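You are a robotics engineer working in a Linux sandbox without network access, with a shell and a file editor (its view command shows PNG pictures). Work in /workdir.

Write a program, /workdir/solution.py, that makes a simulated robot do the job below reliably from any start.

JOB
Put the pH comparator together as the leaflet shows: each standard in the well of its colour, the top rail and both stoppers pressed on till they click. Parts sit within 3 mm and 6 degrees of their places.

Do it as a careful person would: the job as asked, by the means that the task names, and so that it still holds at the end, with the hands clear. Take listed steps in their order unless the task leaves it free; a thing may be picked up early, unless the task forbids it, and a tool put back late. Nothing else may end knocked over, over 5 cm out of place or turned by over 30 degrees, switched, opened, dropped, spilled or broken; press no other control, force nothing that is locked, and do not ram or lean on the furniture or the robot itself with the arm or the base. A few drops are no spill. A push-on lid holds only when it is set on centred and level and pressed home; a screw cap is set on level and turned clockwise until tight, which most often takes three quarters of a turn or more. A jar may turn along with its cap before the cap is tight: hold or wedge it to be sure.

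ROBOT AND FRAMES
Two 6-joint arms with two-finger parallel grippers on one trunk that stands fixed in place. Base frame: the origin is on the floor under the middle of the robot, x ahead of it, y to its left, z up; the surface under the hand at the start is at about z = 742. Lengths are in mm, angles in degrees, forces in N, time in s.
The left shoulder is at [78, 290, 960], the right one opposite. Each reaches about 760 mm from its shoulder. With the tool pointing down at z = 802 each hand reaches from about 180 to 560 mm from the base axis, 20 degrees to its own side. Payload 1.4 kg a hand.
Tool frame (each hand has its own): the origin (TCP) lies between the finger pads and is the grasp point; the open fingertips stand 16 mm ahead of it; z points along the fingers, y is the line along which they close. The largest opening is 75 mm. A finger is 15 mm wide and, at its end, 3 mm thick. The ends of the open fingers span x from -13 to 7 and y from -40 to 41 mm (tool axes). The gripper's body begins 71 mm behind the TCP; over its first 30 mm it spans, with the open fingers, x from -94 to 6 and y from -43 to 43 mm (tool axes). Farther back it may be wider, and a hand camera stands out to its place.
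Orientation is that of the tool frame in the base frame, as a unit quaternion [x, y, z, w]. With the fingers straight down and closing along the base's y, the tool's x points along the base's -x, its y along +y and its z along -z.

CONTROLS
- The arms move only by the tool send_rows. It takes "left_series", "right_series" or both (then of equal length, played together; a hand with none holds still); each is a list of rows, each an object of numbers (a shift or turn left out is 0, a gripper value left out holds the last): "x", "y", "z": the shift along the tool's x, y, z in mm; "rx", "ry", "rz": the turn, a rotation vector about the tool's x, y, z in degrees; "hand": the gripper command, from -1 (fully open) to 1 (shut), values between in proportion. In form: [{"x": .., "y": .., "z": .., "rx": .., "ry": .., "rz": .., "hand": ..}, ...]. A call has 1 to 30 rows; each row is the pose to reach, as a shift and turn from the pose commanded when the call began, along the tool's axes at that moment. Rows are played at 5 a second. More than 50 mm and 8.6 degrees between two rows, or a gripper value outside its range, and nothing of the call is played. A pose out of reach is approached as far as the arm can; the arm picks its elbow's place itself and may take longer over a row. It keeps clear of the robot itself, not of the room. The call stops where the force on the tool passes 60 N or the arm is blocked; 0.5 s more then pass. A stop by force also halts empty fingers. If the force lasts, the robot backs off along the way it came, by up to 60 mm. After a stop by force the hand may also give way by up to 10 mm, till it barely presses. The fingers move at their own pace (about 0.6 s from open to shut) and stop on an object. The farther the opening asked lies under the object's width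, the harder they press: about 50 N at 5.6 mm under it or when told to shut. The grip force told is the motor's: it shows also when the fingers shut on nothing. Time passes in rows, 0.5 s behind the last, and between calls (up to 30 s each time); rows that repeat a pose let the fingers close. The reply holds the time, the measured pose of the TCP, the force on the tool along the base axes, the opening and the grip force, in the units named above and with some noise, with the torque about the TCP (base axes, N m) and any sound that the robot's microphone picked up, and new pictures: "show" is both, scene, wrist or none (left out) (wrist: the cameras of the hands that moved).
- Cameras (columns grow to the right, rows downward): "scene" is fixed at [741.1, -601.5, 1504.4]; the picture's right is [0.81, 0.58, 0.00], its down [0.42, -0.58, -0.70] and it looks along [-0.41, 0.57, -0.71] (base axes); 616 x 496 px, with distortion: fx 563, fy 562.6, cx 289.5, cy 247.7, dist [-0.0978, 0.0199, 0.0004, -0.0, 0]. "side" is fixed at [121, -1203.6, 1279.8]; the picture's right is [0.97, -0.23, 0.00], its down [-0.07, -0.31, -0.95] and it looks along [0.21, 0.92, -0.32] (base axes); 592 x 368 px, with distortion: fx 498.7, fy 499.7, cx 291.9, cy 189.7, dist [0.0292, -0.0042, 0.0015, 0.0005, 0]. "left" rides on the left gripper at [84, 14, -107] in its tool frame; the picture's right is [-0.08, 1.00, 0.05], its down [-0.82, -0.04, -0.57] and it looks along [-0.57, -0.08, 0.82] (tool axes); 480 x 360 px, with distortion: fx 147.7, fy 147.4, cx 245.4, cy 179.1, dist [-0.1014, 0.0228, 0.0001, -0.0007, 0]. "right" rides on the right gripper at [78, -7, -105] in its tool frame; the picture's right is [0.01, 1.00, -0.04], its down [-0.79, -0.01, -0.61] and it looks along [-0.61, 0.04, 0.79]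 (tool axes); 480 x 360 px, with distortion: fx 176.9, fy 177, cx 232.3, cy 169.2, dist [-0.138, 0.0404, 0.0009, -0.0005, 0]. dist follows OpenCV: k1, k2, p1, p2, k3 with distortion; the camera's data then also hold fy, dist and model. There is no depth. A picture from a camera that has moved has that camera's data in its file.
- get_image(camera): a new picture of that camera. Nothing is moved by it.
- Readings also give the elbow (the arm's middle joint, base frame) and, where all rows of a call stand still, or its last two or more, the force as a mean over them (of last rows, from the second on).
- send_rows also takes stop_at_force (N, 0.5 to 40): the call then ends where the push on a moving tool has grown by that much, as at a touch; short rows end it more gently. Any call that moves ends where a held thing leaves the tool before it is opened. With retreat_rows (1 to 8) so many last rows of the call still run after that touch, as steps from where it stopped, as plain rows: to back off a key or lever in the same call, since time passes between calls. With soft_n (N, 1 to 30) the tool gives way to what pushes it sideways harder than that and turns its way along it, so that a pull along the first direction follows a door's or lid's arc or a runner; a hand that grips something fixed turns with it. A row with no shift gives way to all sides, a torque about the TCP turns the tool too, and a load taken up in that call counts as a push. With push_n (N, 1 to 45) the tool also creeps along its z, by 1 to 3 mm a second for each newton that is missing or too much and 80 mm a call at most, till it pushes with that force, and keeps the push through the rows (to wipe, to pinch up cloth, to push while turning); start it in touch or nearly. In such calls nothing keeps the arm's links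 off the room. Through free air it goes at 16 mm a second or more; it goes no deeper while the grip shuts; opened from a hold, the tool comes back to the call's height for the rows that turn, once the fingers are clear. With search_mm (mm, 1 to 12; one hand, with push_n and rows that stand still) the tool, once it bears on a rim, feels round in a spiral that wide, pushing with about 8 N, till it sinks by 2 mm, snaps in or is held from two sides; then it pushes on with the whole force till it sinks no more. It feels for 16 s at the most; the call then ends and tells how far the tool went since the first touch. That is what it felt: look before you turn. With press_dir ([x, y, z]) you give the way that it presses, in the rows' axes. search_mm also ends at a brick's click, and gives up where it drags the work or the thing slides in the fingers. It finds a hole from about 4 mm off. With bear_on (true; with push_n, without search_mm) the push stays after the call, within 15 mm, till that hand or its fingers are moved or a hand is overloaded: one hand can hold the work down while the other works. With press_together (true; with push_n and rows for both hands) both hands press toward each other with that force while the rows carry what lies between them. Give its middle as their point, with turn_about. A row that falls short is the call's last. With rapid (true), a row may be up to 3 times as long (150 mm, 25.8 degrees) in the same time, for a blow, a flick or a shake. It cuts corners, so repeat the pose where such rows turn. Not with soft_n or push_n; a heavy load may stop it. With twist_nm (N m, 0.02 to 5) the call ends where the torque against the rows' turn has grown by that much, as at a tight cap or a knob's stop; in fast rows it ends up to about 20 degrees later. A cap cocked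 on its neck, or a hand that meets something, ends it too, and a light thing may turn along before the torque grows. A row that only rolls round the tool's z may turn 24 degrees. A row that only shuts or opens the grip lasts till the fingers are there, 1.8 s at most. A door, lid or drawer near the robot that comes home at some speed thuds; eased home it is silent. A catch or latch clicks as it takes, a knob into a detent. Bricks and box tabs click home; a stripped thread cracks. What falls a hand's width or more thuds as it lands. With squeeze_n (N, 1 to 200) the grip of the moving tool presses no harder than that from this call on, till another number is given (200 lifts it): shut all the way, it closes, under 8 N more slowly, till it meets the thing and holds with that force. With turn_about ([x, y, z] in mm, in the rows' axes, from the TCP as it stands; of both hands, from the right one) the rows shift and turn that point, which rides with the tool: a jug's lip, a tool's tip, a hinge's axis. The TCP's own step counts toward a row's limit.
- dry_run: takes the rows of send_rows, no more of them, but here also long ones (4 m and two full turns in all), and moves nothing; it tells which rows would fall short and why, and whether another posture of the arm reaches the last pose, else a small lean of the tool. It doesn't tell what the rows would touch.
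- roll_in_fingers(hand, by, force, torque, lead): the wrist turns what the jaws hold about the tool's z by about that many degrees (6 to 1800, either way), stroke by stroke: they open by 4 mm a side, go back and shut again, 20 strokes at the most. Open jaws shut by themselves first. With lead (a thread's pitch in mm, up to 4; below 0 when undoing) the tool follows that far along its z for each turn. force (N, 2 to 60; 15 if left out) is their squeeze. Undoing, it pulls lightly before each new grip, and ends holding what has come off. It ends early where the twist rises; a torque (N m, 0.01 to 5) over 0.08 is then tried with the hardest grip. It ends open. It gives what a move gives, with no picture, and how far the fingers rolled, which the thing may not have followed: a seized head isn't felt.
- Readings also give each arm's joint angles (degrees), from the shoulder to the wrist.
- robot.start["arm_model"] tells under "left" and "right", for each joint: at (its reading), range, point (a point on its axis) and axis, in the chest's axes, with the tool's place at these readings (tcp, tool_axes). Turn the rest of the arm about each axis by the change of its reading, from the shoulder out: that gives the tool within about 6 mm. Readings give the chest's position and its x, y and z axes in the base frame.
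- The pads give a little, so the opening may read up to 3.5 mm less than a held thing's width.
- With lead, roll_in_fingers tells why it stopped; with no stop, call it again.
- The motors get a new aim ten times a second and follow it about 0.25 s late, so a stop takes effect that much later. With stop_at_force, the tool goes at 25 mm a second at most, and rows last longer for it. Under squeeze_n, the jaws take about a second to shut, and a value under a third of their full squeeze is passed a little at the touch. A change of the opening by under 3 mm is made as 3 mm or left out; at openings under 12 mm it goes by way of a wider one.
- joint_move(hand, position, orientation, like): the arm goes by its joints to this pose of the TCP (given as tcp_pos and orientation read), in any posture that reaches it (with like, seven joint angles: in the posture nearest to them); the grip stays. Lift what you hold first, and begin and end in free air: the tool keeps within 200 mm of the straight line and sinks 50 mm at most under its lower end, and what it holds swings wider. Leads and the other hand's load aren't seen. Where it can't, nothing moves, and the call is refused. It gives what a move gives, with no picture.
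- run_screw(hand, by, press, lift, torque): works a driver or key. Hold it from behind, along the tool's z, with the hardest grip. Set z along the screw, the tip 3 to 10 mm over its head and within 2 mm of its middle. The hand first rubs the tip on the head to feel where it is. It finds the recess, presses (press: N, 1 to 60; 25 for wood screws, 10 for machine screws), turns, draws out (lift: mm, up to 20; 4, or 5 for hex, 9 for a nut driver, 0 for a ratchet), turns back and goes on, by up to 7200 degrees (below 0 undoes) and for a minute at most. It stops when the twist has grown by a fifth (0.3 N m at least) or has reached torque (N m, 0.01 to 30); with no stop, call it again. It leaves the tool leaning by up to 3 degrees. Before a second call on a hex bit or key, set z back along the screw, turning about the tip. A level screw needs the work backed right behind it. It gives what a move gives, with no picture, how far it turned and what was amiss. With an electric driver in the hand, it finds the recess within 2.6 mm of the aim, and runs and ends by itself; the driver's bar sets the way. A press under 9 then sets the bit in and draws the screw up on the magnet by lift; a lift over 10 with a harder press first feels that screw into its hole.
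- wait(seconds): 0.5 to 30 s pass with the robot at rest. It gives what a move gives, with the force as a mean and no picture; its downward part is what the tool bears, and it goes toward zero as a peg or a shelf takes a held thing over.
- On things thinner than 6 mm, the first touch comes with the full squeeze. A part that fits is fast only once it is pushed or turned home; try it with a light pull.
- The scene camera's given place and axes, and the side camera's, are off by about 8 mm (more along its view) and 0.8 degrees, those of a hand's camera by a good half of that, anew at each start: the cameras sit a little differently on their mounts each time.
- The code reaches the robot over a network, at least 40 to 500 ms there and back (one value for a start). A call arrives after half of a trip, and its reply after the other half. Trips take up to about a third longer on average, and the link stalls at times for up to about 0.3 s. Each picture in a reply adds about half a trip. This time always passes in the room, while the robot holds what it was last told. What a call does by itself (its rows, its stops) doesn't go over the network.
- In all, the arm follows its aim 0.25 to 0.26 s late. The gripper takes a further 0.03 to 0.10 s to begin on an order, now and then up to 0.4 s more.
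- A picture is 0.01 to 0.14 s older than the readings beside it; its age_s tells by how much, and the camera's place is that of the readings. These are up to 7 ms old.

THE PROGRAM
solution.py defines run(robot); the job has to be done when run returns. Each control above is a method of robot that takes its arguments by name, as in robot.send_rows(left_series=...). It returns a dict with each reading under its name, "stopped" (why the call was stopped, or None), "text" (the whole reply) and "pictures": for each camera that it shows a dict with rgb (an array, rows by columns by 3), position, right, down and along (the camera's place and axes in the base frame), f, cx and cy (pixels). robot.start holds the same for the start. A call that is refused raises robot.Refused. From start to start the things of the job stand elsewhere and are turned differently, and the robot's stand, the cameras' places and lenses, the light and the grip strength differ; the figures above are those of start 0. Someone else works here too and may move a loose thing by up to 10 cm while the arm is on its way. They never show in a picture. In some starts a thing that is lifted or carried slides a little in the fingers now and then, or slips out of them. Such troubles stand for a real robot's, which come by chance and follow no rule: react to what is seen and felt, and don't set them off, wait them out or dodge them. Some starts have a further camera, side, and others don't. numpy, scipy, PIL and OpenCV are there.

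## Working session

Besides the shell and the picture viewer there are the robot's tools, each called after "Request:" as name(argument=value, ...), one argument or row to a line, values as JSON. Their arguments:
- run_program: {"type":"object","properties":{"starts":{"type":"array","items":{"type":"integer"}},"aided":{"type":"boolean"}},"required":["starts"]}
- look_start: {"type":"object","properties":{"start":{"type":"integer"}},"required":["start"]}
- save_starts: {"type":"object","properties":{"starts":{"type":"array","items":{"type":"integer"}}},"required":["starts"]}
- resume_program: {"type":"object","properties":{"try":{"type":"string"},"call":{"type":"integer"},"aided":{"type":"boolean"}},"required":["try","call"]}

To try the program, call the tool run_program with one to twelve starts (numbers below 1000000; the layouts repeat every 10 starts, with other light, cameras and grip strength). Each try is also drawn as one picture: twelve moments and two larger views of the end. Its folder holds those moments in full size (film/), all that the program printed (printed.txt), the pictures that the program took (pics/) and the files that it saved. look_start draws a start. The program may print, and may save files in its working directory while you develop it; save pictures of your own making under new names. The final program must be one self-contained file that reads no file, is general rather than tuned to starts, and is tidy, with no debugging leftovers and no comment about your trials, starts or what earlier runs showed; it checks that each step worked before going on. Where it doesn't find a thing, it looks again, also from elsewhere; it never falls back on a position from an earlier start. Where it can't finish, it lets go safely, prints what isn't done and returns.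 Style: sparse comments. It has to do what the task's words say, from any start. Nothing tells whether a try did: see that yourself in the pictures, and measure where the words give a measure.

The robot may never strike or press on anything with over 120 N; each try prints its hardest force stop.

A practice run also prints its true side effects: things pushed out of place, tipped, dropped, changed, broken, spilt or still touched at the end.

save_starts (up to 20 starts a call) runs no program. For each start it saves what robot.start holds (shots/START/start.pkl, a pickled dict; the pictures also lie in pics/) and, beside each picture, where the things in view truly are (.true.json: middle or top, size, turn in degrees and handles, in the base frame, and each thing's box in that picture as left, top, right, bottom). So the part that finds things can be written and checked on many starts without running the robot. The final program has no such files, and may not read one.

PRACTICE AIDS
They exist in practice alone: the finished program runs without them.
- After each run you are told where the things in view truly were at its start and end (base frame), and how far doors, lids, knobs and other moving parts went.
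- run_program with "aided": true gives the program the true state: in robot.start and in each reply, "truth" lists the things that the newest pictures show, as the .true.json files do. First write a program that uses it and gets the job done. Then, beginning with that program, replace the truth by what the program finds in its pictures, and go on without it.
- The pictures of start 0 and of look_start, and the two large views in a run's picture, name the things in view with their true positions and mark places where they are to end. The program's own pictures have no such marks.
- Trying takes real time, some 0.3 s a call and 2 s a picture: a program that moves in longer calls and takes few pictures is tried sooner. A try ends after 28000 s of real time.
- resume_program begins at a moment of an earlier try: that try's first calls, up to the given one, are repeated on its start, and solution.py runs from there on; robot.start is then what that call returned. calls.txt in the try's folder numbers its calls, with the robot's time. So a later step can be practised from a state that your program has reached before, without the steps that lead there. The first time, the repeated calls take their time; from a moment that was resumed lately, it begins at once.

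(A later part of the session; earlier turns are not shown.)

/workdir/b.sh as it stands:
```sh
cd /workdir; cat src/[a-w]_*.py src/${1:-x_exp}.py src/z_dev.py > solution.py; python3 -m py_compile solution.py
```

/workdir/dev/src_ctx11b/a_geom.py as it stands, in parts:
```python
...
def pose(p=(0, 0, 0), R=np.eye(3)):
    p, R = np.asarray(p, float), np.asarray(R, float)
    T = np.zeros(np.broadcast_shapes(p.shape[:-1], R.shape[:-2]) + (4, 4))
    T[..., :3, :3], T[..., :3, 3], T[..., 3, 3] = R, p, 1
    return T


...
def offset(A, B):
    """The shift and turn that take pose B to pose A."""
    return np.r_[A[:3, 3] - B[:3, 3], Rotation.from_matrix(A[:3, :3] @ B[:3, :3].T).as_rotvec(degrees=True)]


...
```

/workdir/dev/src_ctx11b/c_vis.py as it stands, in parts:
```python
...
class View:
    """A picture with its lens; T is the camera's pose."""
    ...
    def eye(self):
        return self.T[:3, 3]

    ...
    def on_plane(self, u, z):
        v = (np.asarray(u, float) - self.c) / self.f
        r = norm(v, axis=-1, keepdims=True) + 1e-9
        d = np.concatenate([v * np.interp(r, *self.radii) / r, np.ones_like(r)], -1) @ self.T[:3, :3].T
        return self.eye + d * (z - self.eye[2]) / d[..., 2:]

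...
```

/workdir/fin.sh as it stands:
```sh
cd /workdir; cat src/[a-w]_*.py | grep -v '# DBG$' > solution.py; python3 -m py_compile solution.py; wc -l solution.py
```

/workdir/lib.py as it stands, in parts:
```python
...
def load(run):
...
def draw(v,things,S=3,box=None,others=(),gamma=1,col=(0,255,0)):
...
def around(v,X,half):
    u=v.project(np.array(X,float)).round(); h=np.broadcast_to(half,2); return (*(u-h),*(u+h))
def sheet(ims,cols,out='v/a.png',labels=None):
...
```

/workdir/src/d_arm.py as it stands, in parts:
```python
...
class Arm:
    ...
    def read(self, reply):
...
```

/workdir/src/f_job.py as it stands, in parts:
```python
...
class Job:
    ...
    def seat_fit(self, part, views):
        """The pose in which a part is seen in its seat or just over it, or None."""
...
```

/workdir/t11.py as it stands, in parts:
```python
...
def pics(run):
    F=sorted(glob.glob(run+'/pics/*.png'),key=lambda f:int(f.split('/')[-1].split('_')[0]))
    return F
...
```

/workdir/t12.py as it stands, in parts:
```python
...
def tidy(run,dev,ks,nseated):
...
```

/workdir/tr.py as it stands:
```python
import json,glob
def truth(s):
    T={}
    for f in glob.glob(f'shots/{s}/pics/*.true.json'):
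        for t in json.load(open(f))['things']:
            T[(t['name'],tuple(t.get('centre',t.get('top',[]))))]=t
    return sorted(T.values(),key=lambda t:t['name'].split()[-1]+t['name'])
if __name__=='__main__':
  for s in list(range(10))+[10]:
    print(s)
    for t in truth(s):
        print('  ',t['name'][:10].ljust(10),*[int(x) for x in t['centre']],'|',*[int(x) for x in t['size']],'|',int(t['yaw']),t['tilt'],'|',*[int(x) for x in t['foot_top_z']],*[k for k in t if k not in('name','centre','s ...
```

Request:
run_program(
  starts=[220,221,222,223,224,225,226,227,228,229,232,233],
)

```text
start 220: the program ran to its end; ended at 1162 s after 479 calls; force stops 0; side effects: none; picture: runs/055_start220/film.png
truly, at the start (base frame, mm): green standard middle [468.0, 286.0, 780.0], turned -167.0 degrees; purple standard middle [301.0, 206.0, 780.0], turned 159.0 degrees; orange standard middle [352.0, 274.0, 780.0], turned -172.0 degrees; blue standard middle [295.0, 268.0, 780.0], turned -149.0 degrees; red standard middle [417.0, 218.0, 780.0], turned 113.0 degrees; teal standard middle [407.0, 254.0, 780.0], turned 72.0 degrees; yellow standard middle [359.0, 212.0, 780.0], turned 149.0 degrees; opal screen middle [332.0, -287.0, 779.0], turned -81.0 degrees; comparator cell middle [510.0, -260.0, 775.0], turned -117.0 degrees; comparator cell middle [464.0, -303.0, 775.0], turned -138.0 degrees; indicator bottle middle [545.0, -316.0, 778.0], turned 158.0 degrees; top rail middle [342.0, -24.0, 764.0], turned -86.0 degrees; cell stopper middle [365.0, -193.0, 760.0], turned -65.0 degrees; cell stopper middle [382.0, -99.0, 760.0], turned 8.0 degrees; brown work board middle [446.0, -28.0, 755.0], turned -84.0 degrees; comparator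 block middle [472.0, -25.0, 785.0], turned -84.0 degrees
truly, at the end (base frame, mm): green standard middle [489.0, -24.0, 788.0], turned -157.0 degrees; purple standard middle [499.0, -116.0, 788.0], turned 89.0 degrees; orange standard middle [483.0, 37.0, 788.0], turned -133.0 degrees; blue standard middle [495.0, -85.0, 788.0], turned 141.0 degrees; red standard middle [480.0, 68.0, 788.0], turned 152.0 degrees; teal standard middle [492.0, -55.0, 788.0], turned 92.0 degrees; yellow standard middle [487.0, 7.0, 788.0], turned -161.0 degrees; opal screen middle [505.0, -22.0, 787.0], turned 96.0 degrees; comparator cell middle [447.0, -12.0, 783.0], turned -97.0 degrees; comparator cell middle [441.0, 50.0, 783.0], turned -98.0 degrees; indicator bottle middle [455.0, -97.0, 786.0], turned 168.0 degrees; top rail middle [489.0, -24.0, 821.0], turned -84.0 degrees; cell stopper middle [447.0, -12.0, 810.0], turned -65.0 degrees; cell stopper middle [441.0, 49.0, 810.0], turned 28.0 degrees
The comparator is put together.

start 221: the program ran to its end; ended at 1340 s after 523 calls; force stops 0; side effects: none; picture: runs/055_start221/film.png
truly, at the start (base frame, mm): green standard middle [527.0, 326.0, 770.0], turned -56.0 degrees; purple standard middle [563.0, 368.0, 770.0], turned 59.0 degrees; orange standard middle [464.0, 378.0, 770.0], turned 34.0 degrees; blue standard middle [519.0, 386.0, 770.0], turned -36.0 degrees; red standard middle [416.0, 311.0, 770.0], turned -153.0 degrees; teal standard middle [383.0, 365.0, 770.0], turned 88.0 degrees; yellow standard middle [472.0, 318.0, 770.0], turned -47.0 degrees; opal screen middle [482.0, -166.0, 769.0], turned 98.0 degrees; comparator cell middle [452.0, -141.0, 765.0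], turned 152.0 degrees; comparator cell middle [546.0, -194.0, 765.0], turned 168.0 degrees; indicator bottle middle [604.0, -293.0, 761.0], turned 162.0 degrees; top rail middle [419.0, 170.0, 751.0], turned 108.0 degrees; cell stopper middle [674.0, -158.0, 750.0], turned -10.0 degrees; cell stopper middle [544.0, -299.0, 743.0], turned -167.0 degrees
truly, at the end (base frame, mm): green standard middle [588.0, 94.0, 777.0], turned -50.0 degrees; purple standard middle [609.0, 7.0, 777.0], turned 65.0 degrees; orange standard middle [573.0, 152.0, 777.0], turned 40.0 degrees; blue standard middle [602.0, 36.0, 777.0], turned -30.0 degrees; red standard middle [566.0, 181.0, 777.0], turned -127.0 degrees; teal standard middle [595.0, 65.0, 777.0], turned 65.0 degrees; yellow standard middle [580.0, 123.0, 777.0], turned -31.0 degrees; opal screen middle [602.0, 97.0, 776.0], turned 104.0 degrees; comparator cell middle [530.0, 156.0, 773.0], turned -173.0 degrees; comparator cell middle [545.0, 99.0, 773.0], turned -156.0 degrees; indicator bottle middle [565.0, 20.0, 775.0], turned -161.0 degrees; top rail middle [587.0, 94.0, 809.0], turned 104.0 degrees; cell stopper middle [545.0, 99.0, 799.0], turned 16.0 degrees; cell stopper middle [530.0, 156.0, 799.0], turned -122.0 degrees
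Not in place: purple standard

start 222: the program ran to its end; ended at 1414 s after 559 calls; force stops 0; side effects: none; picture: runs/055_start222/film.png
truly, at the start (base frame, mm): green standard middle [553.0, 108.0, 766.0], turned 160.0 degrees; purple standard middle [452.0, 87.0, 766.0], turned 24.0 degrees; orange standard middle [503.0, 59.0, 766.0], turned -43.0 degrees; blue standard middle [510.0, 146.0, 766.0], turned -131.0 degrees; red standard middle [566.0, 144.0, 766.0], turned 142.0 degrees; teal standard middle [464.0, 126.0, 766.0], turned 79.0 degrees; yellow standard middle [608.0, 164.0, 766.0], turned -37.0 degrees; opal screen middle [436.0, -397.0, 766.0], turned 88.0 degrees; comparator cell middle [464.0, -494.0, 762.0], turned 161.0 degrees; comparator cell middle [416.0, -218.0, 762.0], turned -73.0 degrees; indicator bottle middle [550.0, -542.0, 757.0], turned 23.0 degrees; top rail middle [453.0, -158.0, 751.0], turned 88.0 degrees; cell stopper middle [537.0, -327.0, 747.0], turned -16.0 degrees; cell stopper middle [486.0, -244.0, 747.0], turned 77.0 degrees; brown work board middle [561.0, -155.0, 742.0], turned -92.0 degrees; comparator block middle [585.0, -156.0, 771.0], turned -92.0 degrees
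truly, at the end (base frame, mm): green standard middle [587.0, -158.0, 774.0], turned 113.0 degrees; purple standard middle [575.0, -247.0, 774.0], turned -48.0 degrees; orange standard middle [595.0, -98.0, 774.0], turned -89.0 degrees; blue standard middle [579.0, -217.0, 774.0], turned 174.0 degrees; red standard middle [599.0, -69.0, 774.0], turned 157.0 degrees; teal standard middle [583.0, -187.0, 774.0], turned 26.0 degrees; yellow standard middle [591.0, -129.0, 774.0], turned -63.0 degrees; opal screen middle [602.0, -159.0, 773.0], turned -98.0 degrees; comparator cell middle [558.0, -78.0, 769.0], turned -155.0 degrees; comparator cell middle [549.0, -137.0, 769.0], turned -78.0 degrees; indicator bottle middle [538.0, -220.0, 772.0], turned 57.0 degrees; top rail middle [587.0, -158.0, 806.0], turned -98.0 degrees; cell stopper middle [549.0, -137.0, 796.0], turned 99.0 degrees; cell stopper middle [558.0, -78.0, 796.0], turned 93.0 degrees
outer stopper: it wasn't between the fingers
The comparator is put together.

start 223: the program ran to its end; ended at 1367 s after 552 calls; force stops 0; side effects: none; picture: runs/055_start223/film.png
truly, at the start (base frame, mm): green standard middle [438.0, 276.0, 782.0], turned 120.0 degrees; purple standard middle [562.0, 246.0, 782.0], turned -86.0 degrees; orange standard middle [558.0, 306.0, 782.0], turned -140.0 degrees; blue standard middle [604.0, 336.0, 782.0], turned 45.0 degrees; red standard middle [486.0, 323.0, 782.0], turned -20.0 degrees; teal standard middle [496.0, 266.0, 782.0], turned -31.0 degrees; yellow standard middle [451.0, 239.0, 782.0], turned 77.0 degrees; opal screen middle [490.0, -255.0, 781.0], turned 107.0 degrees; comparator cell middle [543.0, -324.0, 777.0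], turned 74.0 degrees; comparator cell middle [440.0, -342.0, 770.0], turned 47.0 degrees; indicator bottle middle [630.0, -398.0, 773.0], turned 150.0 degrees; top rail middle [502.0, 215.0, 760.0], turned 6.0 degrees; cell stopper middle [526.0, -164.0, 762.0], turned 165.0 degrees; cell stopper middle [425.0, -122.0, 755.0], turned -49.0 degrees; brown work board middle [583.0, 11.0, 758.0], turned -86.0 degrees; comparator block middle [607.0, 12.0, 786.0], turned -86.0 degrees
truly, at the end (base frame, mm): green standard middle [596.0, 8.0, 789.0], turned 128.0 degrees; purple standard middle [616.0, -78.0, 789.0], turned -76.0 degrees; orange standard middle [583.0, 66.0, 789.0], turned -131.0 degrees; blue standard middle [609.0, -49.0, 789.0], turned 44.0 degrees; red standard middle [576.0, 95.0, 789.0], turned -11.0 degrees; teal standard middle [603.0, -20.0, 789.0], turned -33.0 degrees; yellow standard middle [589.0, 38.0, 789.0], turned 86.0 degrees; opal screen middle [610.0, 12.0, 788.0], turned 103.0 degrees; comparator cell middle [553.0, 15.0, 785.0], turned 110.0 degrees; comparator cell middle [541.0, 72.0, 785.0], turned 107.0 degrees; indicator bottle middle [572.0, -65.0, 787.0], turned 179.0 degrees; top rail middle [596.0, 9.0, 821.0], turned -77.0 degrees; cell stopper middle [553.0, 15.0, 811.0], turned -157.0 degrees; cell stopper middle [541.0, 72.0, 811.0], turned -69.0 degrees
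The comparator is put together.

start 224: the program ran to its end; ended at 1740 s after 612 calls; force stops 0; side effects: none; picture: runs/055_start224/film.png
truly, at the start (base frame, mm): green standard middle [379.0, 253.0, 768.0], turned 15.0 degrees; purple standard middle [419.0, 327.0, 768.0], turned -93.0 degrees; orange standard middle [323.0, 240.0, 768.0], turned 67.0 degrees; blue standard middle [364.0, 313.0, 768.0], turned 87.0 degrees; red standard middle [251.0, 262.0, 768.0], turned 76.0 degrees; teal standard middle [268.0, 226.0, 768.0], turned 75.0 degrees; yellow standard middle [309.0, 300.0, 768.0], turned 163.0 degrees; opal screen middle [403.0, -250.0, 767.0], turned 100.0 degrees; comparator cell middle [369.0, -128.0, 763.0], turned 130.0 degrees; comparator cell middle [531.0, -214.0, 763.0], turned 61.0 degrees; indicator bottle middle [591.0, -258.0, 766.0], turned -95.0 degrees; top rail middle [308.0, 72.0, 751.0], turned -68.0 degrees; cell stopper middle [408.0, -385.0, 740.0], turned -42.0 degrees; cell stopper middle [308.0, -151.0, 740.0], turned -133.0 degrees; brown work board middle [442.0, 19.0, 743.0], turned -76.0 degrees; comparator block middle [466.0, 25.0, 772.0], turned -76.0 degrees
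truly, at the end (base frame, mm): green standard middle [482.0, 29.0, 775.0], turned 45.0 degrees; purple standard middle [504.0, -60.0, 775.0], turned -93.0 degrees; orange standard middle [468.0, 88.0, 775.0], turned 137.0 degrees; blue standard middle [497.0, -30.0, 775.0], turned 64.0 degrees; red standard middle [460.0, 117.0, 775.0], turned 174.0 degrees; teal standard middle [490.0, 0.0, 775.0], turned 4.0 degrees; yellow standard middle [475.0, 58.0, 775.0], turned 123.0 degrees; opal screen middle [498.0, 32.0, 774.0], turned 104.0 degrees; comparator cell middle [439.0, 33.0, 770.0], turned 120.0 degrees; comparator cell middle [425.0, 93.0, 770.0], turned 100.0 degrees; indicator bottle middle [459.0, -46.0, 773.0], turned -68.0 degrees; top rail middle [482.0, 29.0, 808.0], turned -76.0 degrees; cell stopper middle [439.0, 33.0, 797.0], turned 36.0 degrees; cell stopper middle [425.0, 93.0, 797.0], turned 7.0 degrees
top rail: it isn't where it was
The comparator is put together.

start 225: the program ran to its end; ended at 1300 s after 517 calls; force stops 0; side effects: none; picture: runs/055_start225/film.png
truly, at the start (base frame, mm): green standard middle [335.0, 217.0, 783.0], turned 12.0 degrees; purple standard middle [400.0, 162.0, 783.0], turned -66.0 degrees; orange standard middle [457.0, 169.0, 783.0], turned -68.0 degrees; blue standard middle [463.0, 211.0, 783.0], turned -41.0 degrees; red standard middle [401.0, 203.0, 783.0], turned -50.0 degrees; teal standard middle [342.0, 155.0, 783.0], turned -113.0 degrees; yellow standard middle [507.0, 238.0, 783.0], turned 179.0 degrees; opal screen middle [404.0, -339.0, 782.0], turned 97.0 degrees; comparator cell middle [352.0, -188.0, 778.0], turned -4.0 degrees; comparator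 cell middle [509.0, -337.0, 778.0], turned 38.0 degrees; indicator bottle middle [513.0, -471.0, 773.0], turned -177.0 degrees; top rail middle [398.0, -69.0, 766.0], turned 97.0 degrees; cell stopper middle [430.0, -306.0, 762.0], turned -54.0 degrees; cell stopper middle [536.0, -245.0, 762.0], turned 114.0 degrees; brown work board middle [492.0, -74.0, 758.0], turned -83.0 degrees; comparator block middle [517.0, -71.0, 787.0], turned -83.0 degrees
truly, at the end (base frame, mm): green standard middle [514.0, -72.0, 790.0], turned -42.0 degrees; purple standard middle [518.0, -164.0, 790.0], turned -121.0 degrees; orange standard middle [511.0, -11.0, 790.0], turned -53.0 degrees; blue standard middle [517.0, -134.0, 790.0], turned -96.0 degrees; red standard middle [509.0, 20.0, 790.0], turned -25.0 degrees; teal standard middle [515.0, -103.0, 790.0], turned -168.0 degrees; yellow standard middle [512.0, -41.0, 790.0], turned -176.0 degrees; opal screen middle [529.0, -71.0, 789.0], turned -87.0 degrees; comparator cell middle [469.0, 3.0, 785.0], turned -18.0 degrees; comparator cell middle [472.0, -58.0, 785.0], turned 53.0 degrees; indicator bottle middle [476.0, -143.0, 788.0], turned -152.0 degrees; top rail middle [514.0, -72.0, 823.0], turned -87.0 degrees; cell stopper middle [472.0, -58.0, 812.0], turned -18.0 degrees; cell stopper middle [469.0, 3.0, 812.0], turned 47.0 degrees
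The comparator is put together.

start 226: the program ran to its end; ended at 1290 s after 493 calls; force stops 0; side effects: none; picture: runs/055_start226/film.png
truly, at the start (base frame, mm): green standard middle [330.0, 269.0, 782.0], turned -92.0 degrees; purple standard middle [356.0, 233.0, 782.0], turned -80.0 degrees; orange standard middle [288.0, 195.0, 782.0], turned -154.0 degrees; blue standard middle [288.0, 284.0, 782.0], turned 19.0 degrees; red standard middle [411.0, 215.0, 782.0], turned 111.0 degrees; teal standard middle [459.0, 315.0, 782.0], turned 42.0 degrees; yellow standard middle [402.0, 305.0, 782.0], turned 64.0 degrees; opal screen middle [381.0, -254.0, 781.0], turned 95.0 degrees; comparator cell middle [433.0, -367.0, 777.0], turned -125.0 degrees; comparator cell middle [563.0, -254.0, 777.0], turned 128.0 degrees; indicator bottle middle [472.0, -406.0, 772.0], turned 41.0 degrees; top rail middle [348.0, -6.0, 765.0], turned 107.0 degrees; cell stopper middle [512.0, -152.0, 761.0], turned 18.0 degrees; cell stopper middle [412.0, -235.0, 761.0], turned 15.0 degrees
truly, at the end (base frame, mm): green standard middle [505.0, 8.0, 789.0], turned -32.0 degrees; purple standard middle [520.0, -82.0, 789.0], turned -130.0 degrees; orange standard middle [494.0, 69.0, 789.0], turned -74.0 degrees; blue standard middle [515.0, -52.0, 789.0], turned -41.0 degrees; red standard middle [489.0, 100.0, 789.0], turned 149.0 degrees; teal standard middle [510.0, -21.0, 789.0], turned 51.0 degrees; yellow standard middle [500.0, 39.0, 789.0], turned 74.0 degrees; opal screen middle [520.0, 10.0, 788.0], turned 100.0 degrees; comparator cell middle [461.0, 17.0, 784.0], turned -71.0 degrees; comparator cell middle [452.0,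 77.0, 784.0], turned 167.0 degrees; indicator bottle middle [476.0, -66.0, 787.0], turned 61.0 degrees; top rail middle [505.0, 9.0, 822.0], turned -80.0 degrees; cell stopper middle [461.0, 17.0, 811.0], turned -11.0 degrees; cell stopper middle [452.0, 77.0, 811.0], turned 55.0 degrees
The comparator is put together.

start 227: the program ran to its end; ended at 1324 s after 504 calls; force stops 0; side effects: none; picture: runs/055_start227/film.png
truly, at the start (base frame, mm): green standard middle [472.0, 45.0, 768.0], turned 61.0 degrees; purple standard middle [528.0, 38.0, 768.0], turned 63.0 degrees; orange standard middle [472.0, 135.0, 768.0], turned -129.0 degrees; blue standard middle [396.0, 71.0, 768.0], turned 177.0 degrees; red standard middle [423.0, 113.0, 768.0], turned 40.0 degrees; teal standard middle [592.0, 92.0, 768.0], turned 168.0 degrees; yellow standard middle [533.0, 127.0, 768.0], turned 70.0 degrees; opal screen middle [355.0, -434.0, 767.0], turned 83.0 degrees; comparator cell middle [376.0, -578.0, 756.0], turned 18.0 degrees; comparator cell middle [423.0, -366.0, 764.0], turned -118.0 degrees; indicator bottle middle [483.0, -545.0, 766.0], turned -101.0 degrees; top rail middle [416.0, -106.0, 752.0], turned -83.0 degrees; cell stopper middle [324.0, -269.0, 741.0], turned 39.0 degrees; cell stopper middle [308.0, -523.0, 748.0], turned -28.0 degrees; comparator block middle [528.0, -205.0, 773.0], turned -97.0 degrees; brown work board middle [503.0, -202.0, 744.0], turned -97.0 degrees
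truly, at the end (base frame, mm): green standard middle [544.0, -206.0, 776.0], turned 11.0 degrees; purple standard middle [533.0, -297.0, 776.0], turned 23.0 degrees; orange standard middle [551.0, -146.0, 776.0], turned -178.0 degrees; blue standard middle [537.0, -267.0, 776.0], turned 127.0 degrees; red standard middle [555.0, -116.0, 776.0], turned 0.0 degrees; teal standard middle [541.0, -237.0, 776.0], turned 128.0 degrees; yellow standard middle [548.0, -177.0, 776.0], turned 21.0 degrees; opal screen middle [559.0, -208.0, 775.0], turned -97.0 degrees; comparator cell middle [513.0, -126.0, 771.0], turned 58.0 degrees; comparator cell middle [505.0, -187.0, 771.0], turned -107.0 degrees; indicator bottle middle [496.0, -269.0, 774.0], turned -81.0 degrees; top rail middle [544.0, -207.0, 808.0], turned 83.0 degrees; cell stopper middle [505.0, -187.0, 798.0], turned 69.0 degrees; cell stopper middle [513.0, -126.0, 798.0], turned 62.0 degrees; comparator block middle [528.0, -205.0, 773.0], turned -97.0 degrees
The comparator is put together.

start 228: the program ran to its end; ended at 1308 s after 534 calls; force stops 0; side effects: none; picture: runs/055_start228/film.png
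truly, at the start (base frame, mm): green standard middle [327.0, 181.0, 770.0], turned -56.0 degrees; purple standard middle [384.0, 240.0, 770.0], turned -79.0 degrees; orange standard middle [381.0, 202.0, 770.0], turned 115.0 degrees; blue standard middle [495.0, 237.0, 770.0], turned -127.0 degrees; red standard middle [440.0, 238.0, 770.0], turned 7.0 degrees; teal standard middle [329.0, 241.0, 770.0], turned 31.0 degrees; yellow standard middle [438.0, 178.0, 770.0], turned 2.0 degrees; opal screen middle [316.0, -298.0, 769.0], turned 89.0 degrees; comparator cell middle [522.0, -360.0, 766.0], turned 114.0 degrees; comparator cell middle [352.0, -267.0, 766.0], turned 4.0 degrees; indicator bottle middle [378.0, -491.0, 761.0], turned -137.0 degrees; top rail middle [340.0, -37.0, 755.0], turned 89.0 degrees; cell stopper middle [414.0, -346.0, 751.0], turned -151.0 degrees; cell stopper middle [307.0, -48.0, 751.0], turned 30.0 degrees; comparator block middle [461.0, -59.0, 775.0], turned -91.0 degrees; brown work board middle [437.0, -58.0, 746.0], turned -91.0 degrees
truly, at the end (base frame, mm): green standard middle [486.0, -68.0, 778.0], turned -117.0 degrees; purple standard middle [484.0, -157.0, 778.0], turned -139.0 degrees; orange standard middle [487.0, -9.0, 778.0], turned 145.0 degrees; blue standard middle [484.0, -128.0, 778.0], turned -127.0 degrees; red standard middle [489.0, 20.0, 778.0], turned 27.0 degrees; teal standard middle [485.0, -98.0, 778.0], turned 91.0 degrees; yellow standard middle [487.0, -38.0, 778.0], turned 21.0 degrees; opal screen middle [501.0, -69.0, 777.0], turned 88.0 degrees; comparator cell middle [449.0, 7.0, 773.0], turned 155.0 degrees; comparator cell middle [447.0, -52.0, 773.0], turned -6.0 degrees;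 indicator bottle middle [444.0, -133.0, 776.0], turned -106.0 degrees; top rail middle [486.0, -68.0, 809.0], turned 88.0 degrees; cell stopper middle [447.0, -52.0, 799.0], turned -114.0 degrees; cell stopper middle [449.0, 7.0, 799.0], turned 60.0 degrees
The comparator is put together.

start 229: the program ran to its end; ended at 1280 s after 522 calls; force stops 0; side effects: none; picture: runs/055_start229/film.png
truly, at the start (base frame, mm): green standard middle [478.0, 34.0, 772.0], turned -117.0 degrees; purple standard middle [596.0, 16.0, 772.0], turned -5.0 degrees; orange standard middle [537.0, 25.0, 772.0], turned -94.0 degrees; blue standard middle [462.0, 89.0, 772.0], turned 154.0 degrees; red standard middle [603.0, 107.0, 772.0], turned 154.0 degrees; teal standard middle [665.0, 70.0, 772.0], turned -161.0 degrees; yellow standard middle [547.0, 89.0, 772.0], turned 173.0 degrees; opal screen middle [397.0, -474.0, 771.0], turned 81.0 degrees; comparator cell middle [465.0, -402.0, 767.0], turned -130.0 degrees; comparator cell middle [384.0, -369.0, 767.0], turned -36.0 degrees; indicator bottle middle [458.0, -519.0, 770.0], turned -126.0 degrees; top rail middle [447.0, -191.0, 755.0], turned 76.0 degrees; cell stopper middle [392.0, -250.0, 751.0], turned -67.0 degrees; cell stopper middle [438.0, -483.0, 751.0], turned -135.0 degrees; brown work board middle [561.0, -236.0, 746.0], turned -99.0 degrees; comparator block middle [586.0, -240.0, 777.0], turned -99.0 degrees
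truly, at the end (base frame, mm): green standard middle [591.0, -241.0, 780.0], turned -170.0 degrees; purple standard middle [571.0, -335.0, 780.0], turned -48.0 degrees; orange standard middle [604.0, -179.0, 780.0], turned -137.0 degrees; blue standard middle [577.0, -304.0, 780.0], turned 101.0 degrees; red standard middle [610.0, -148.0, 780.0], turned 112.0 degrees; teal standard middle [584.0, -272.0, 780.0], turned 135.0 degrees; yellow standard middle [597.0, -210.0, 780.0], turned 121.0 degrees; opal screen middle [606.0, -244.0, 779.0], turned -102.0 degrees; comparator cell middle [552.0, -217.0, 775.0], turned -121.0 degrees; comparator cell middle [565.0, -155.0, 775.0], turned -23.0 degrees; indicator bottle middle [534.0, -304.0, 778.0], turned -99.0 degrees; top rail middle [590.0, -242.0, 814.0], turned 78.0 degrees; cell stopper middle [552.0, -217.0, 803.0], turned -51.0 degrees; cell stopper middle [565.0, -155.0, 803.0], turned -78.0 degrees; comparator block middle [574.0, -238.0, 777.0], turned -102.0 degrees
The comparator is put together.

start 232: the program ran to its end; ended at 1511 s after 537 calls; force stops 0; side effects: none; picture: runs/055_start232/film.png
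truly, at the start (base frame, mm): green standard middle [553.0, 108.0, 766.0], turned 160.0 degrees; purple standard middle [452.0, 87.0, 766.0], turned 24.0 degrees; orange standard middle [503.0, 59.0, 766.0], turned -43.0 degrees; blue standard middle [510.0, 146.0, 766.0], turned -131.0 degrees; red standard middle [566.0, 144.0, 766.0], turned 142.0 degrees; teal standard middle [464.0, 126.0, 766.0], turned 79.0 degrees; yellow standard middle [608.0, 164.0, 766.0], turned -37.0 degrees; opal screen middle [436.0, -397.0, 766.0], turned 88.0 degrees; comparator cell middle [464.0, -494.0, 762.0], turned 161.0 degrees; comparator cell middle [416.0, -218.0, 762.0], turned -73.0 degrees; indicator bottle middle [550.0, -542.0, 757.0], turned 23.0 degrees; top rail middle [453.0, -158.0, 751.0], turned 88.0 degrees; cell stopper middle [537.0, -327.0, 747.0], turned -16.0 degrees; cell stopper middle [486.0, -244.0, 747.0], turned 77.0 degrees
truly, at the end (base frame, mm): green standard middle [591.0, -158.0, 774.0], turned 114.0 degrees; purple standard middle [577.0, -246.0, 774.0], turned -42.0 degrees; orange standard middle [600.0, -98.0, 774.0], turned -91.0 degrees; blue standard middle [582.0, -216.0, 774.0], turned 173.0 degrees; red standard middle [604.0, -69.0, 774.0], turned 156.0 degrees; teal standard middle [587.0, -187.0, 774.0], turned 22.0 degrees; yellow standard middle [595.0, -128.0, 774.0], turned -61.0 degrees; opal screen middle [606.0, -159.0, 773.0], turned -99.0 degrees; comparator cell middle [562.0, -77.0, 769.0], turned -156.0 degrees; comparator cell middle [553.0, -136.0, 769.0], turned -69.0 degrees; indicator bottle middle [541.0, -218.0, 772.0], turned 56.0 degrees; top rail middle [591.0, -158.0, 806.0], turned -99.0 degrees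; cell stopper middle [553.0, -136.0, 796.0], turned 9.0 degrees; cell stopper middle [562.0, -77.0, 796.0], turned 112.0 degrees
middle stopper: it wasn't between the fingers
The comparator is put together.

start 233: the program ran to its end; ended at 1482 s after 552 calls; force stops 0; side effects: none; picture: runs/055_start233/film.png
truly, at the start (base frame, mm): green standard middle [438.0, 276.0, 782.0], turned 120.0 degrees; purple standard middle [562.0, 246.0, 782.0], turned -86.0 degrees; orange standard middle [558.0, 306.0, 782.0], turned -140.0 degrees; blue standard middle [604.0, 336.0, 782.0], turned 45.0 degrees; red standard middle [486.0, 323.0, 782.0], turned -20.0 degrees; teal standard middle [496.0, 266.0, 782.0], turned -31.0 degrees; yellow standard middle [451.0, 239.0, 782.0], turned 77.0 degrees; opal screen middle [490.0, -255.0, 781.0], turned 107.0 degrees; comparator cell middle [543.0, -324.0, 777.0], turned 74.0 degrees; comparator cell middle [440.0, -342.0, 770.0], turned 47.0 degrees; indicator bottle middle [630.0, -398.0, 773.0], turned 150.0 degrees; top rail middle [501.0, 215.0, 760.0], turned 6.0 degrees; cell stopper middle [526.0, -164.0, 762.0], turned 165.0 degrees; cell stopper middle [425.0, -122.0, 755.0], turned -49.0 degrees
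truly, at the end (base frame, mm): green standard middle [622.0, 13.0, 789.0], turned 120.0 degrees; purple standard middle [628.0, -74.0, 789.0], turned -135.0 degrees; orange standard middle [618.0, 73.0, 789.0], turned -140.0 degrees; blue standard middle [626.0, -46.0, 789.0], turned 25.0 degrees; red standard middle [614.0, 102.0, 789.0], turned -19.0 degrees; teal standard middle [624.0, -16.0, 789.0], turned -31.0 degrees; yellow standard middle [620.0, 43.0, 789.0], turned 78.0 degrees; opal screen middle [636.0, 15.0, 788.0], turned -86.0 degrees; comparator cell middle [581.0, 25.0, 785.0], turned 114.0 degrees; comparator cell middle [576.0, 84.0, 785.0], turned 98.0 degrees; indicator bottle middle [587.0, -56.0, 787.0], turned 179.0 degrees; top rail middle [621.0, 14.0, 821.0], turned -86.0 degrees; cell stopper middle [581.0, 25.0, 811.0], turned -165.0 degrees; cell stopper middle [576.0, 84.0, 811.0], turned -68.0 degrees
The comparator is put together.
```

View /workdir/runs/055_start221/film.png

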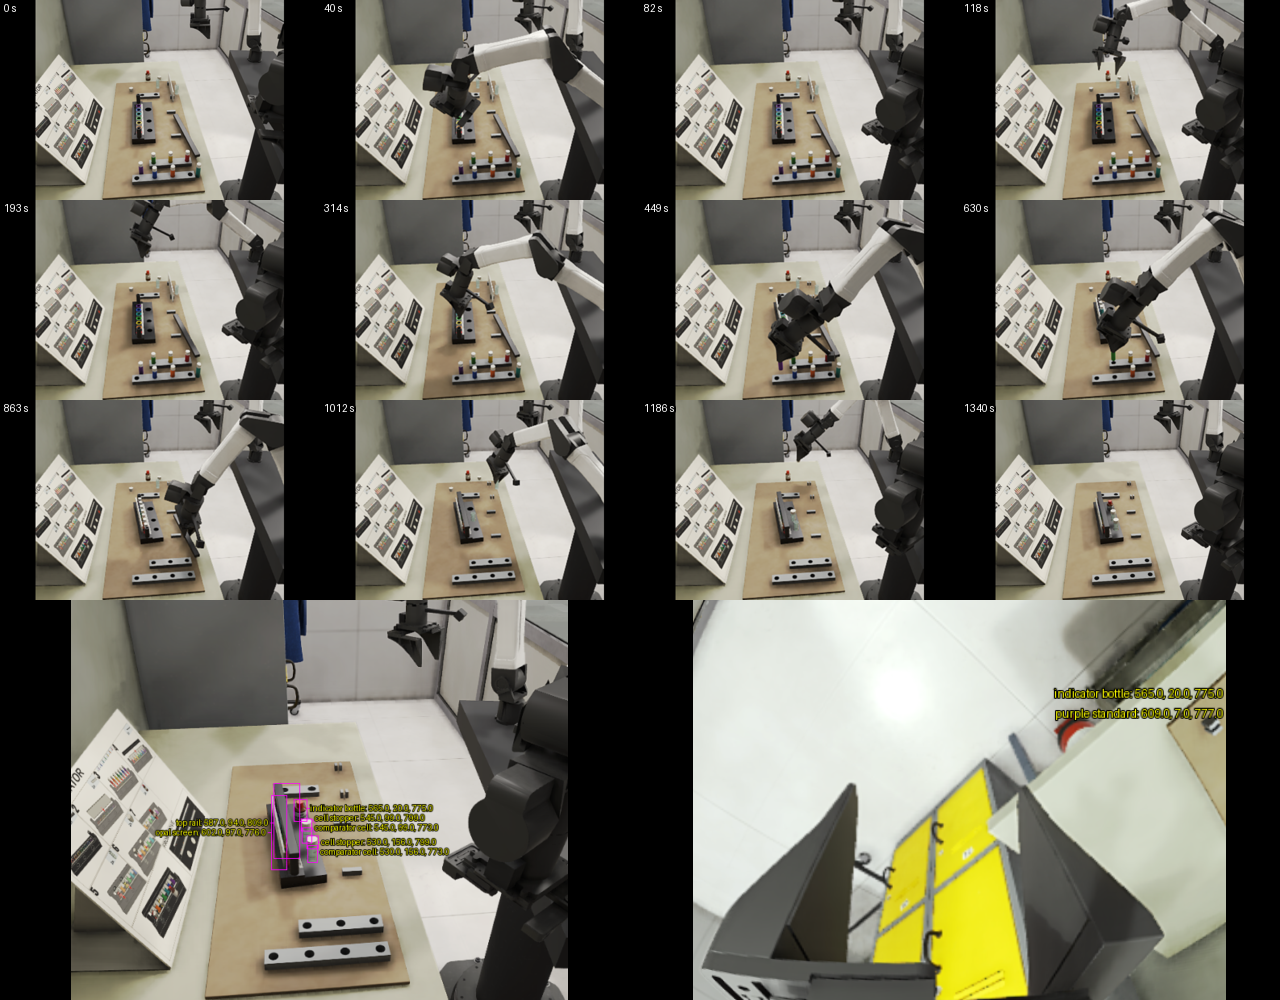

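```bash
cd /workdir; mkdir -p dev/src_ctx12a; cp src/* dev/src_ctx12a/; cp solution.py dev/final_c.py; cat t11.py; cat t12.py; ls runs/055_start221/pics | tail -12
```

```text
from lib import *
def pics(run):
    F=sorted(glob.glob(run+'/pics/*.png'),key=lambda f:int(f.split('/')[-1].split('_')[0]))
    return F
if __name__=='__main__':
    F=pics(sys.argv[1]); sel=eval(sys.argv[2]); S=float(sys.argv[3]); cols=int(sys.argv[4]); box=eval(sys.argv[5]) if len(sys.argv)>5 else (0,0,480,360)
    ims=[cv2.resize(np.array(Image.open(F[k]).convert('RGB').crop(box)),None,fx=S,fy=S,interpolation=cv2.INTER_AREA if S<1 else cv2.INTER_CUBIC) for k in sel]
    sheet(ims,cols,labels=[f'{k} '+F[k].split('/')[-1][:-4] for k in sel])
from t11 import *
def tidy(run,dev,ks,nseated):
    L,V,arms=load(dev); job=fake_job(L,arms); F=pics(run); out={}
    first=[v for v in V if len(v.parts)>=14][0]
    for p in job.parts: p.T=first.parts[p.name]
    job.block.T=V[-1].block; job.block.spread=np.diag([6,6,3])**2; job.seated=job.parts[:nseated]
    for p in job.seated: p.T=p.seat.T
    for a in arms.values(): a.sightings=[0]*20; a.spread=np.diag((DOUBT*0.05)**2)
    for k in ks:
        a=arms[F[k][:-4].split('_')[-1]]; P={k:np.array(v) if isinstance(v,list) else v for k,v in json.load(open(F[k][:-3]+'json')).items()}
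        P['rgb']=np.array(Image.open(F[k]).convert('RGB')); a.q=a.linkage.inverse(View(P).T@inv(a.bracket)); a.lag=np.zeros(6)
        a.gap=75 if P['position'][2]>915 else 33
        a.robot.get_image=lambda camera: dict(text='',pictures={camera:P})
        out[k]=job.look(a)
    return job,out
if __name__=='__main__':
    job,V=tidy('runs/053_start211','runs/054_start211',range(96,108),12)
    print([(k,round(v.support,2),v.eye.round()) for k,v in V.items()],offset(job.block.T,pose()))
    st,cell=job.parts[12],job.parts[10]; st.T=st.seat.T
    for ks in ([102],[103],[104],[103,104],[105],[106]):
        print(ks); job.seat_fit(st,[V[k] for k in ks]); job.seat_fit(cell,[V[k] for k in ks])
    sheet([draw(V[k],[st,cell],4,around(V[k],st.middle,55)) for k in (102,103,104,105)],4)
550_right.json
550_right.png
552_right.json
552_right.png
566_right.json
566_right.png
568_right.json
568_right.png
570_right.json
570_right.png
575_left.json
575_left.png
```

```bash
cd /workdir; export OMP_NUM_THREADS=1 OPENBLAS_NUM_THREADS=1; cat lib.py | head -60; cat > t18.py <<'E'
from t12 import *
F=pics('runs/055_start221'); n=len(F); print(n,[f.split('/')[-1] for f in F[-6:]])
job,V=tidy('runs/055_start221','runs/054_start211',range(n-5,n),14)
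print([(k,round(v.support,2),v.eye.round()) for k,v in V.items()],offset(job.block.T,pose()))
vs=[V[k] for k in range(n-3,n)]
for p in job.parts:
    print(p.name,end=' '); job.seat_fit(p,vs)
st=job.parts[1]
sheet([draw(v,[st],3,around(v,st.middle,70)) for v in vs],3)
E
sh b.sh x_full; python3 t18.py; sh fin.sh
```

```text
import glob,pickle,sys,json
for f in sorted(glob.glob('/workdir/src/[a-w]_*.py')): exec(compile(open(f).read(),f,'exec'))
from PIL import Image
from tr import truth
np.set_printoptions(suppress=True,precision=2,linewidth=200)
SURVEYS={s:f'runs/009_start{s}' for s in (0,2,3,4,5,7,9)}; SURVEYS.update({1:'runs/008_start1',6:'runs/007_start6',8:'runs/007_start8'})
class FakeRobot:
    def __init__(s,start): s.start=start
def load(run):
    L=pickle.load(open(run+'/log.pkl','rb'))
    arms={s:Arm(FakeRobot(L['log'][0][2]),s) for s in('left','right')}
    views=[]
    for d in L['views']:
        v=View(L['log'][d['i']][2]['pictures'][d['side']]); a=arms[d['side']]
        a.x,a.gap,a.kit,a.bracket=d['x'],d['gap'],d['kit'],d['bracket']
        v.mask=a.hand_mask(v); v.__dict__.update(d); views.append(v)
    return L,views,arms
def draw(v,things,S=3,box=None,others=(),gamma=1,col=(0,255,0)):
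    im=(255*(v.image/255)**gamma).astype(np.uint8)
    if box is None: box=(0,0,*v.size)
    l,t,r,b=map(int,box)
    M=np.array([[S,0,(0.5-l)*S-0.5],[0,S,(0.5-t)*S-0.5]],float)
    im=cv2.warpAffine(im,M,(int((r-l)*S),int((b-t)*S)),flags=cv2.INTER_CUBIC)
    for th in things:
        X=apply(th.T,th.edges(v.eye)[:,:3]); X=X[v.sees(X,others)]
        for u in v.project(X): cv2.circle(im,tuple(((u@M[:,:2].T+M[:,2])*16).round().astype(int).tolist()),12,col,-1,cv2.LINE_AA,4)
    return im
def around(v,X,half):
    u=v.project(np.array(X,float)).round(); h=np.broadcast_to(half,2); return (*(u-h),*(u+h))
def sheet(ims,cols,out='v/a.png',labels=None):
    h=max(i.shape[0] for i in ims); w=max(i.shape[1] for i in ims)
    M=np.zeros((h*((len(ims)+cols-1)//cols),w*cols,3),np.uint8)
    for k,i in enumerate(ims):
        i=np.ascontiguousarray(np.clip(i,0,255).astype(np.uint8))
        if i.ndim==2: i=np.dstack([i]*3)
        if labels: cv2.putText(i,str(labels[k]),(2,11),0,0.4,(0,0,0),3); cv2.putText(i,str(labels[k]),(2,11),0,0.4,(255,255,0),1)
        M[k//cols*h:k//cols*h+i.shape[0],k%cols*w:k%cols*w+i.shape[1]]=i
    Image.fromarray(M).save(out)
def all_edges(th,eye):
    e=apply(inv(th.T),eye); E=np.concatenate([s.edges(e,th.spacing) for s in th.solids]+th.marks)
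    return np.c_[apply(th.T,E[:,:3]),E[:,3:]@th.T[:3,:3].T]
def fit_shape(make,p,views,others=(),reaches=(4,3,2,2),prior=3,maxd=400):
    p=np.array(p,float);p0=p.copy()
    for reach in reaches:
        H=np.eye(len(p))/np.square(prior); b=H@(p0-p); th=make(p); ths=[make(p+1e-4*e) for e in np.eye(len(p))]
        for v in views:
            E=all_edges(th,v.eye); ok=v.sees(E[:,:3],others)&~th.hides(v.eye,E[:,:3],-0.25)&(norm(E[:,:3]-v.eye,axis=1)<maxd)
            if ok.sum()<5: continue
            u,n,w=v.match(E[ok,:3],E[ok,3:],reach)
            r=((v.project(E[ok,:3])-u)*n).sum(1); w=w/(1+(r/(0.22*reach))**2)
            try: A=np.array([(((v.project(all_edges(t,v.eye)[ok,:3])-u)*n).sum(1)-r)/1e-4 for t in ths]).T
            except IndexError: continue
            H+=A.T@(A*w[:,None])/.36; b-=A.T@(w*r)/.36
        p=p+np.linalg.solve(H,b)
    return p,np.sqrt(np.diag(inv(H)))
def replay(run,others=()):
    L=pickle.load(open(run+'/log.pkl','rb')); R=FakeRobot(L['log'][0][2])
    arms={s:Arm(R,s) for s in('left','right')}; views=[]
    for d in L['views']:
        a=arms[d['side']]; a.q,a.lag,a.gap,a.kit=d['q'],d['lag'],d['gap'],d['kit']
110 ['550_right.png', '552_right.png', '566_right.png', '568_right.png', '570_right.png', '575_left.png']
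[(105, 0, array([-170., -140.,  117.])), (106, 0, array([-169., -140.,  159.])), (107, np.float64(0.46), array([-150., -110.,  179.])), (108, np.float64(0.44), array([-175.,  -25.,  175.])), (109, np.float64(0.59), array([-179.,   64.,  149.]))] [-18.01   0.2    0.     0.     0.     6.69]
opal screen   lifts [-0.1  0.1] 0.31 0.59
purple standard   lifts [-0. -0.] 0.36 0.59
blue standard   lifts [-0.2 -0.2] 0.41 0.59
teal standard   lifts [-0.3 -0.3] 0.34 0.59
green standard   lifts [-0.7 -0.7] 0.33 0.59
yellow standard   lifts [-0.6 -0.6] 0.41 0.59
orange standard   lifts [-0.4 -0.4] 0.45 0.59
red standard   lifts [-0.4 -0.4] 0.51 0.59
top rail   lifts [-0.3 -0.3] 0.17 0.59
middle cell   lifts [0. 0.] 0.68 0.59
outer cell   lifts [0. 0.] 0.63 0.59
middle stopper   lifts [-0.3 -0.3] 0.64 0.59
outer stopper   lifts [-0.1 -0.1] 0.69 0.59
indicator bottle   lifts [-0.3 -0.3] 0.43 0.59
1959 solution.py
```

View /workdir/v/a.png

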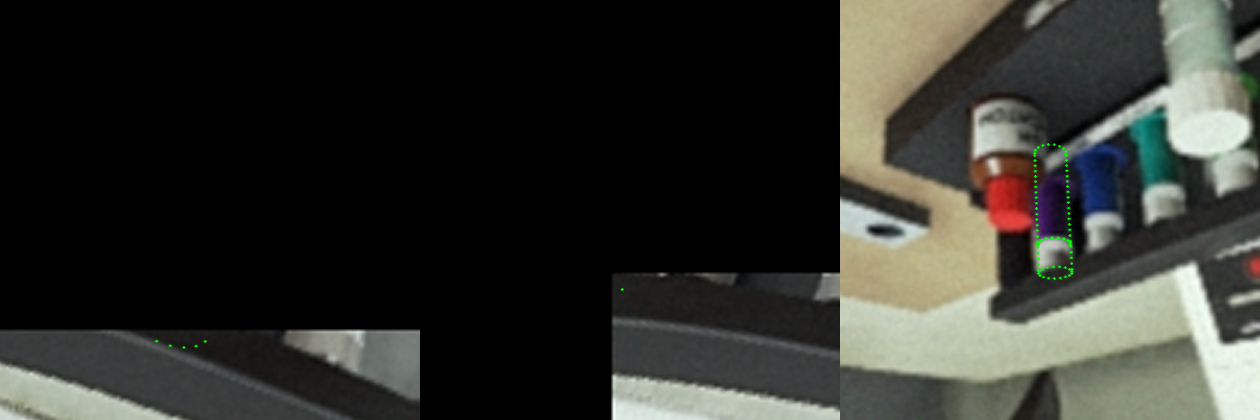

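```bash
cd /workdir; export OMP_NUM_THREADS=1 OPENBLAS_NUM_THREADS=1; python3 t11.py runs/055_start221 'range(107,110)' 0.9 3; grep -h -B14 "comparator is put" runs/05[024]_*/out.txt | grep lifts | awk '{print $(NF-1)}' | paste - - - - - - - - - - - 2>/dev/null | head -0; python3 - <<'E'
import glob,re
import numpy as np
rows=[]
for f in sorted(glob.glob('/workdir/runs/04[5-9]_*/out.txt')+glob.glob('/workdir/runs/05[024]_*/out.txt')):
    L=[l for l in open(f).read().splitlines()]
    idx=[i for i,l in enumerate(L) if 'comparator is put' in l or 'Not in place' in l]
    if not idx: continue
    S=[l for l in L[:idx[-1]] if 'lifts' in l][-11:]
    if len(S)==11 and all('lifts' in l for l in L[idx[-1]-11:idx[-1]]):
        rows.append([float(l.split()[-2]) for l in S])
rows=np.array(rows); print(len(rows)); print(np.sort(rows,0)[:6]); print(np.median(rows,0))
E
```

```text
54
[[0.43 0.48 0.46 0.51 0.5  0.5  0.47 0.37 0.49 0.45 0.4 ]
 [0.45 0.5  0.47 0.51 0.53 0.56 0.49 0.45 0.51 0.54 0.42]
 [0.45 0.52 0.51 0.52 0.53 0.56 0.5  0.46 0.51 0.56 0.43]
 [0.46 0.53 0.51 0.52 0.54 0.57 0.52 0.46 0.51 0.56 0.44]
 [0.46 0.53 0.53 0.53 0.54 0.57 0.53 0.46 0.54 0.56 0.44]
 [0.46 0.53 0.53 0.53 0.54 0.59 0.53 0.46 0.55 0.56 0.45]]
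[0.54  0.59  0.6   0.605 0.61  0.65  0.6   0.56  0.63  0.64  0.485]
```

View /workdir/v/a.png

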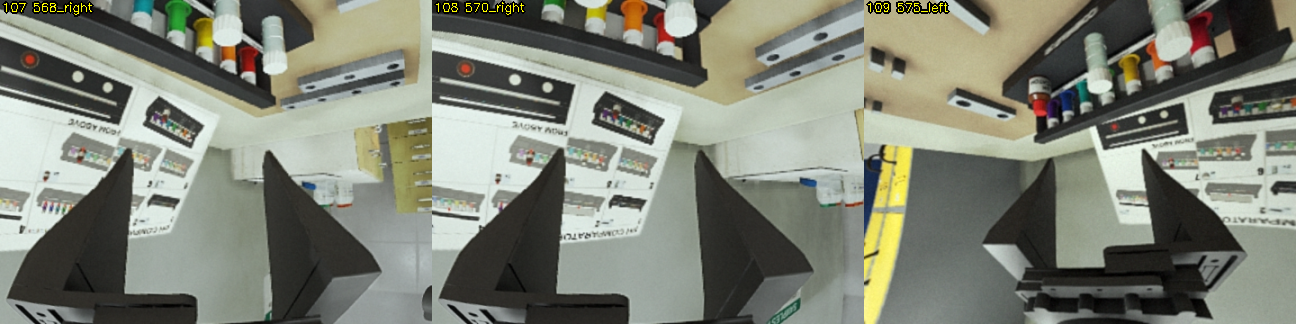

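```bash
cd /workdir; export OMP_NUM_THREADS=1 OPENBLAS_NUM_THREADS=1; ls runs/055_start221/ runs/055_start221/pics | head -20; cat runs/055_start221/pics/000_right.json; head -c 600 runs/055_start221/calls.txt; cat > t19.py <<'E'
from lib import *
seen={}
for d in sorted(glob.glob('runs/*_start*')):
    s=int(d.split('start')[1])
    for side in ('left','right'):
        try: P=json.load(open(f'{d}/pics/000_{side}.json'))
        except Exception: continue
        P['rgb']=np.zeros((360,480,3)); v=View(P)
        def ang(u):
            X=v.on_plane(np.array(u,float),v.eye[2]-100)-v.eye; return np.degrees(np.arctan2(X[0],-X[2]))
        seen[s,side]=(ang((240,0)),ang((100,0)),ang((380,0)),v.f[0],ang(v.c))
A=np.array(list(seen.values())); K=list(seen)
print(len(A),np.percentile(A,(0,2,10,50,90,100),axis=0))
for i in np.argsort(A[:,0])[:10]: print(K[i],A[i])
print(seen[221,'right'],seen[221,'left'])
E
python3 t19.py
```

```text
runs/055_start221/:
calls.txt
film
film.png
pics
printed.txt
solution.py

runs/055_start221/pics:
000_left.json
000_left.png
000_right.json
000_right.png
000_scene.json
000_scene.png
000_side.json
000_side.png
003_scene.json
003_scene.png
008_left.json
{"position": [212.3, -412.9, 1061.5], "right": [-0.0472, 0.9952, 0.0857], "down": [0.8357, -0.0077, 0.549], "along": [0.5471, 0.0975, -0.8314], "f": 270.4, "cx": 243.2, "cy": 172.1, "fy": 269.7, "dist": [-0.1166, 0.0023, -0.0001, 0.0003, 0], "model": "radial", "age_s": 0.08}1 1.1 s joint_move
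2 2.2 s joint_move
3 2.4 s get_image
4 3.9 s joint_move
5 10.6 s send_rows
6 11.7 s send_rows
7 11.8 s get_image
8 18.9 s send_rows
9 19.8 s send_rows
10 20.0 s get_image
11 27.1 s send_rows
12 33.2 s send_rows
13 33.4 s get_image
14 39.7 s send_rows
15 39.9 s get_image
16 47.0 s send_rows
17 52.1 s send_rows
18 52.3 s get_image
19 58.4 s send_rows
20 58.6 s get_image
21 65.8 s send_rows
22 69.5 s send_rows
23 69.6 s get_image
24 76.8 s send_rows
25 79.9 s send_rows
26 80.0 s get_image
27 82.2 s joint_move
28 83.1 s joint_move
29 89.8 s send_rows
30 91.7 s send_rows
31 91.8 236 [[-22.83 -25.11 -26.45 136.8   31.59]
 [-20.08 -23.21 -23.11 144.5   32.04]
 [-18.14 -19.96 -19.86 150.4   33.15]
 [-13.54 -14.08 -12.9  164.8   36.95]
 [ -7.18  -5.68  -4.85 183.15  41.  ]
 [  6.91   9.65   6.86 279.4   42.54]]
(17, 'left') [-22.83 -23.98 -23.41 152.3   33.84]
(139, 'right') [-22.6  -18.64 -26.45 146.2   34.1 ]
(233, 'left') [-21.43 -23.71 -18.02 136.8   34.23]
(100, 'left') [-21.05 -24.7  -17.25 149.5   33.75]
(132, 'left') [-20.29 -25.11 -15.42 144.    34.98]
(130, 'right') [-19.99 -17.89 -22.87 144.    35.22]
(17, 'right') [-19.88 -16.45 -24.31 148.9   34.99]
(43, 'right') [-19.87 -15.43 -24.65 154.4   32.46]
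(48, 'right') [-19.69 -18.67 -22.32 145.1   35.54]
(38, 'right') [-19.61 -13.49 -24.15 149.8   33.46]
(np.float64(-0.7220044445029916), np.float64(-0.7052133650814317), np.float64(-3.2689490018838376), np.float64(270.4), np.float64(33.34615500658424)) (np.float64(-9.58330813520078), np.float64(-13.844323190935967), np.float64(-4.629330767364219), np.float64(191.3), np.float64(34.49624789180112))
```

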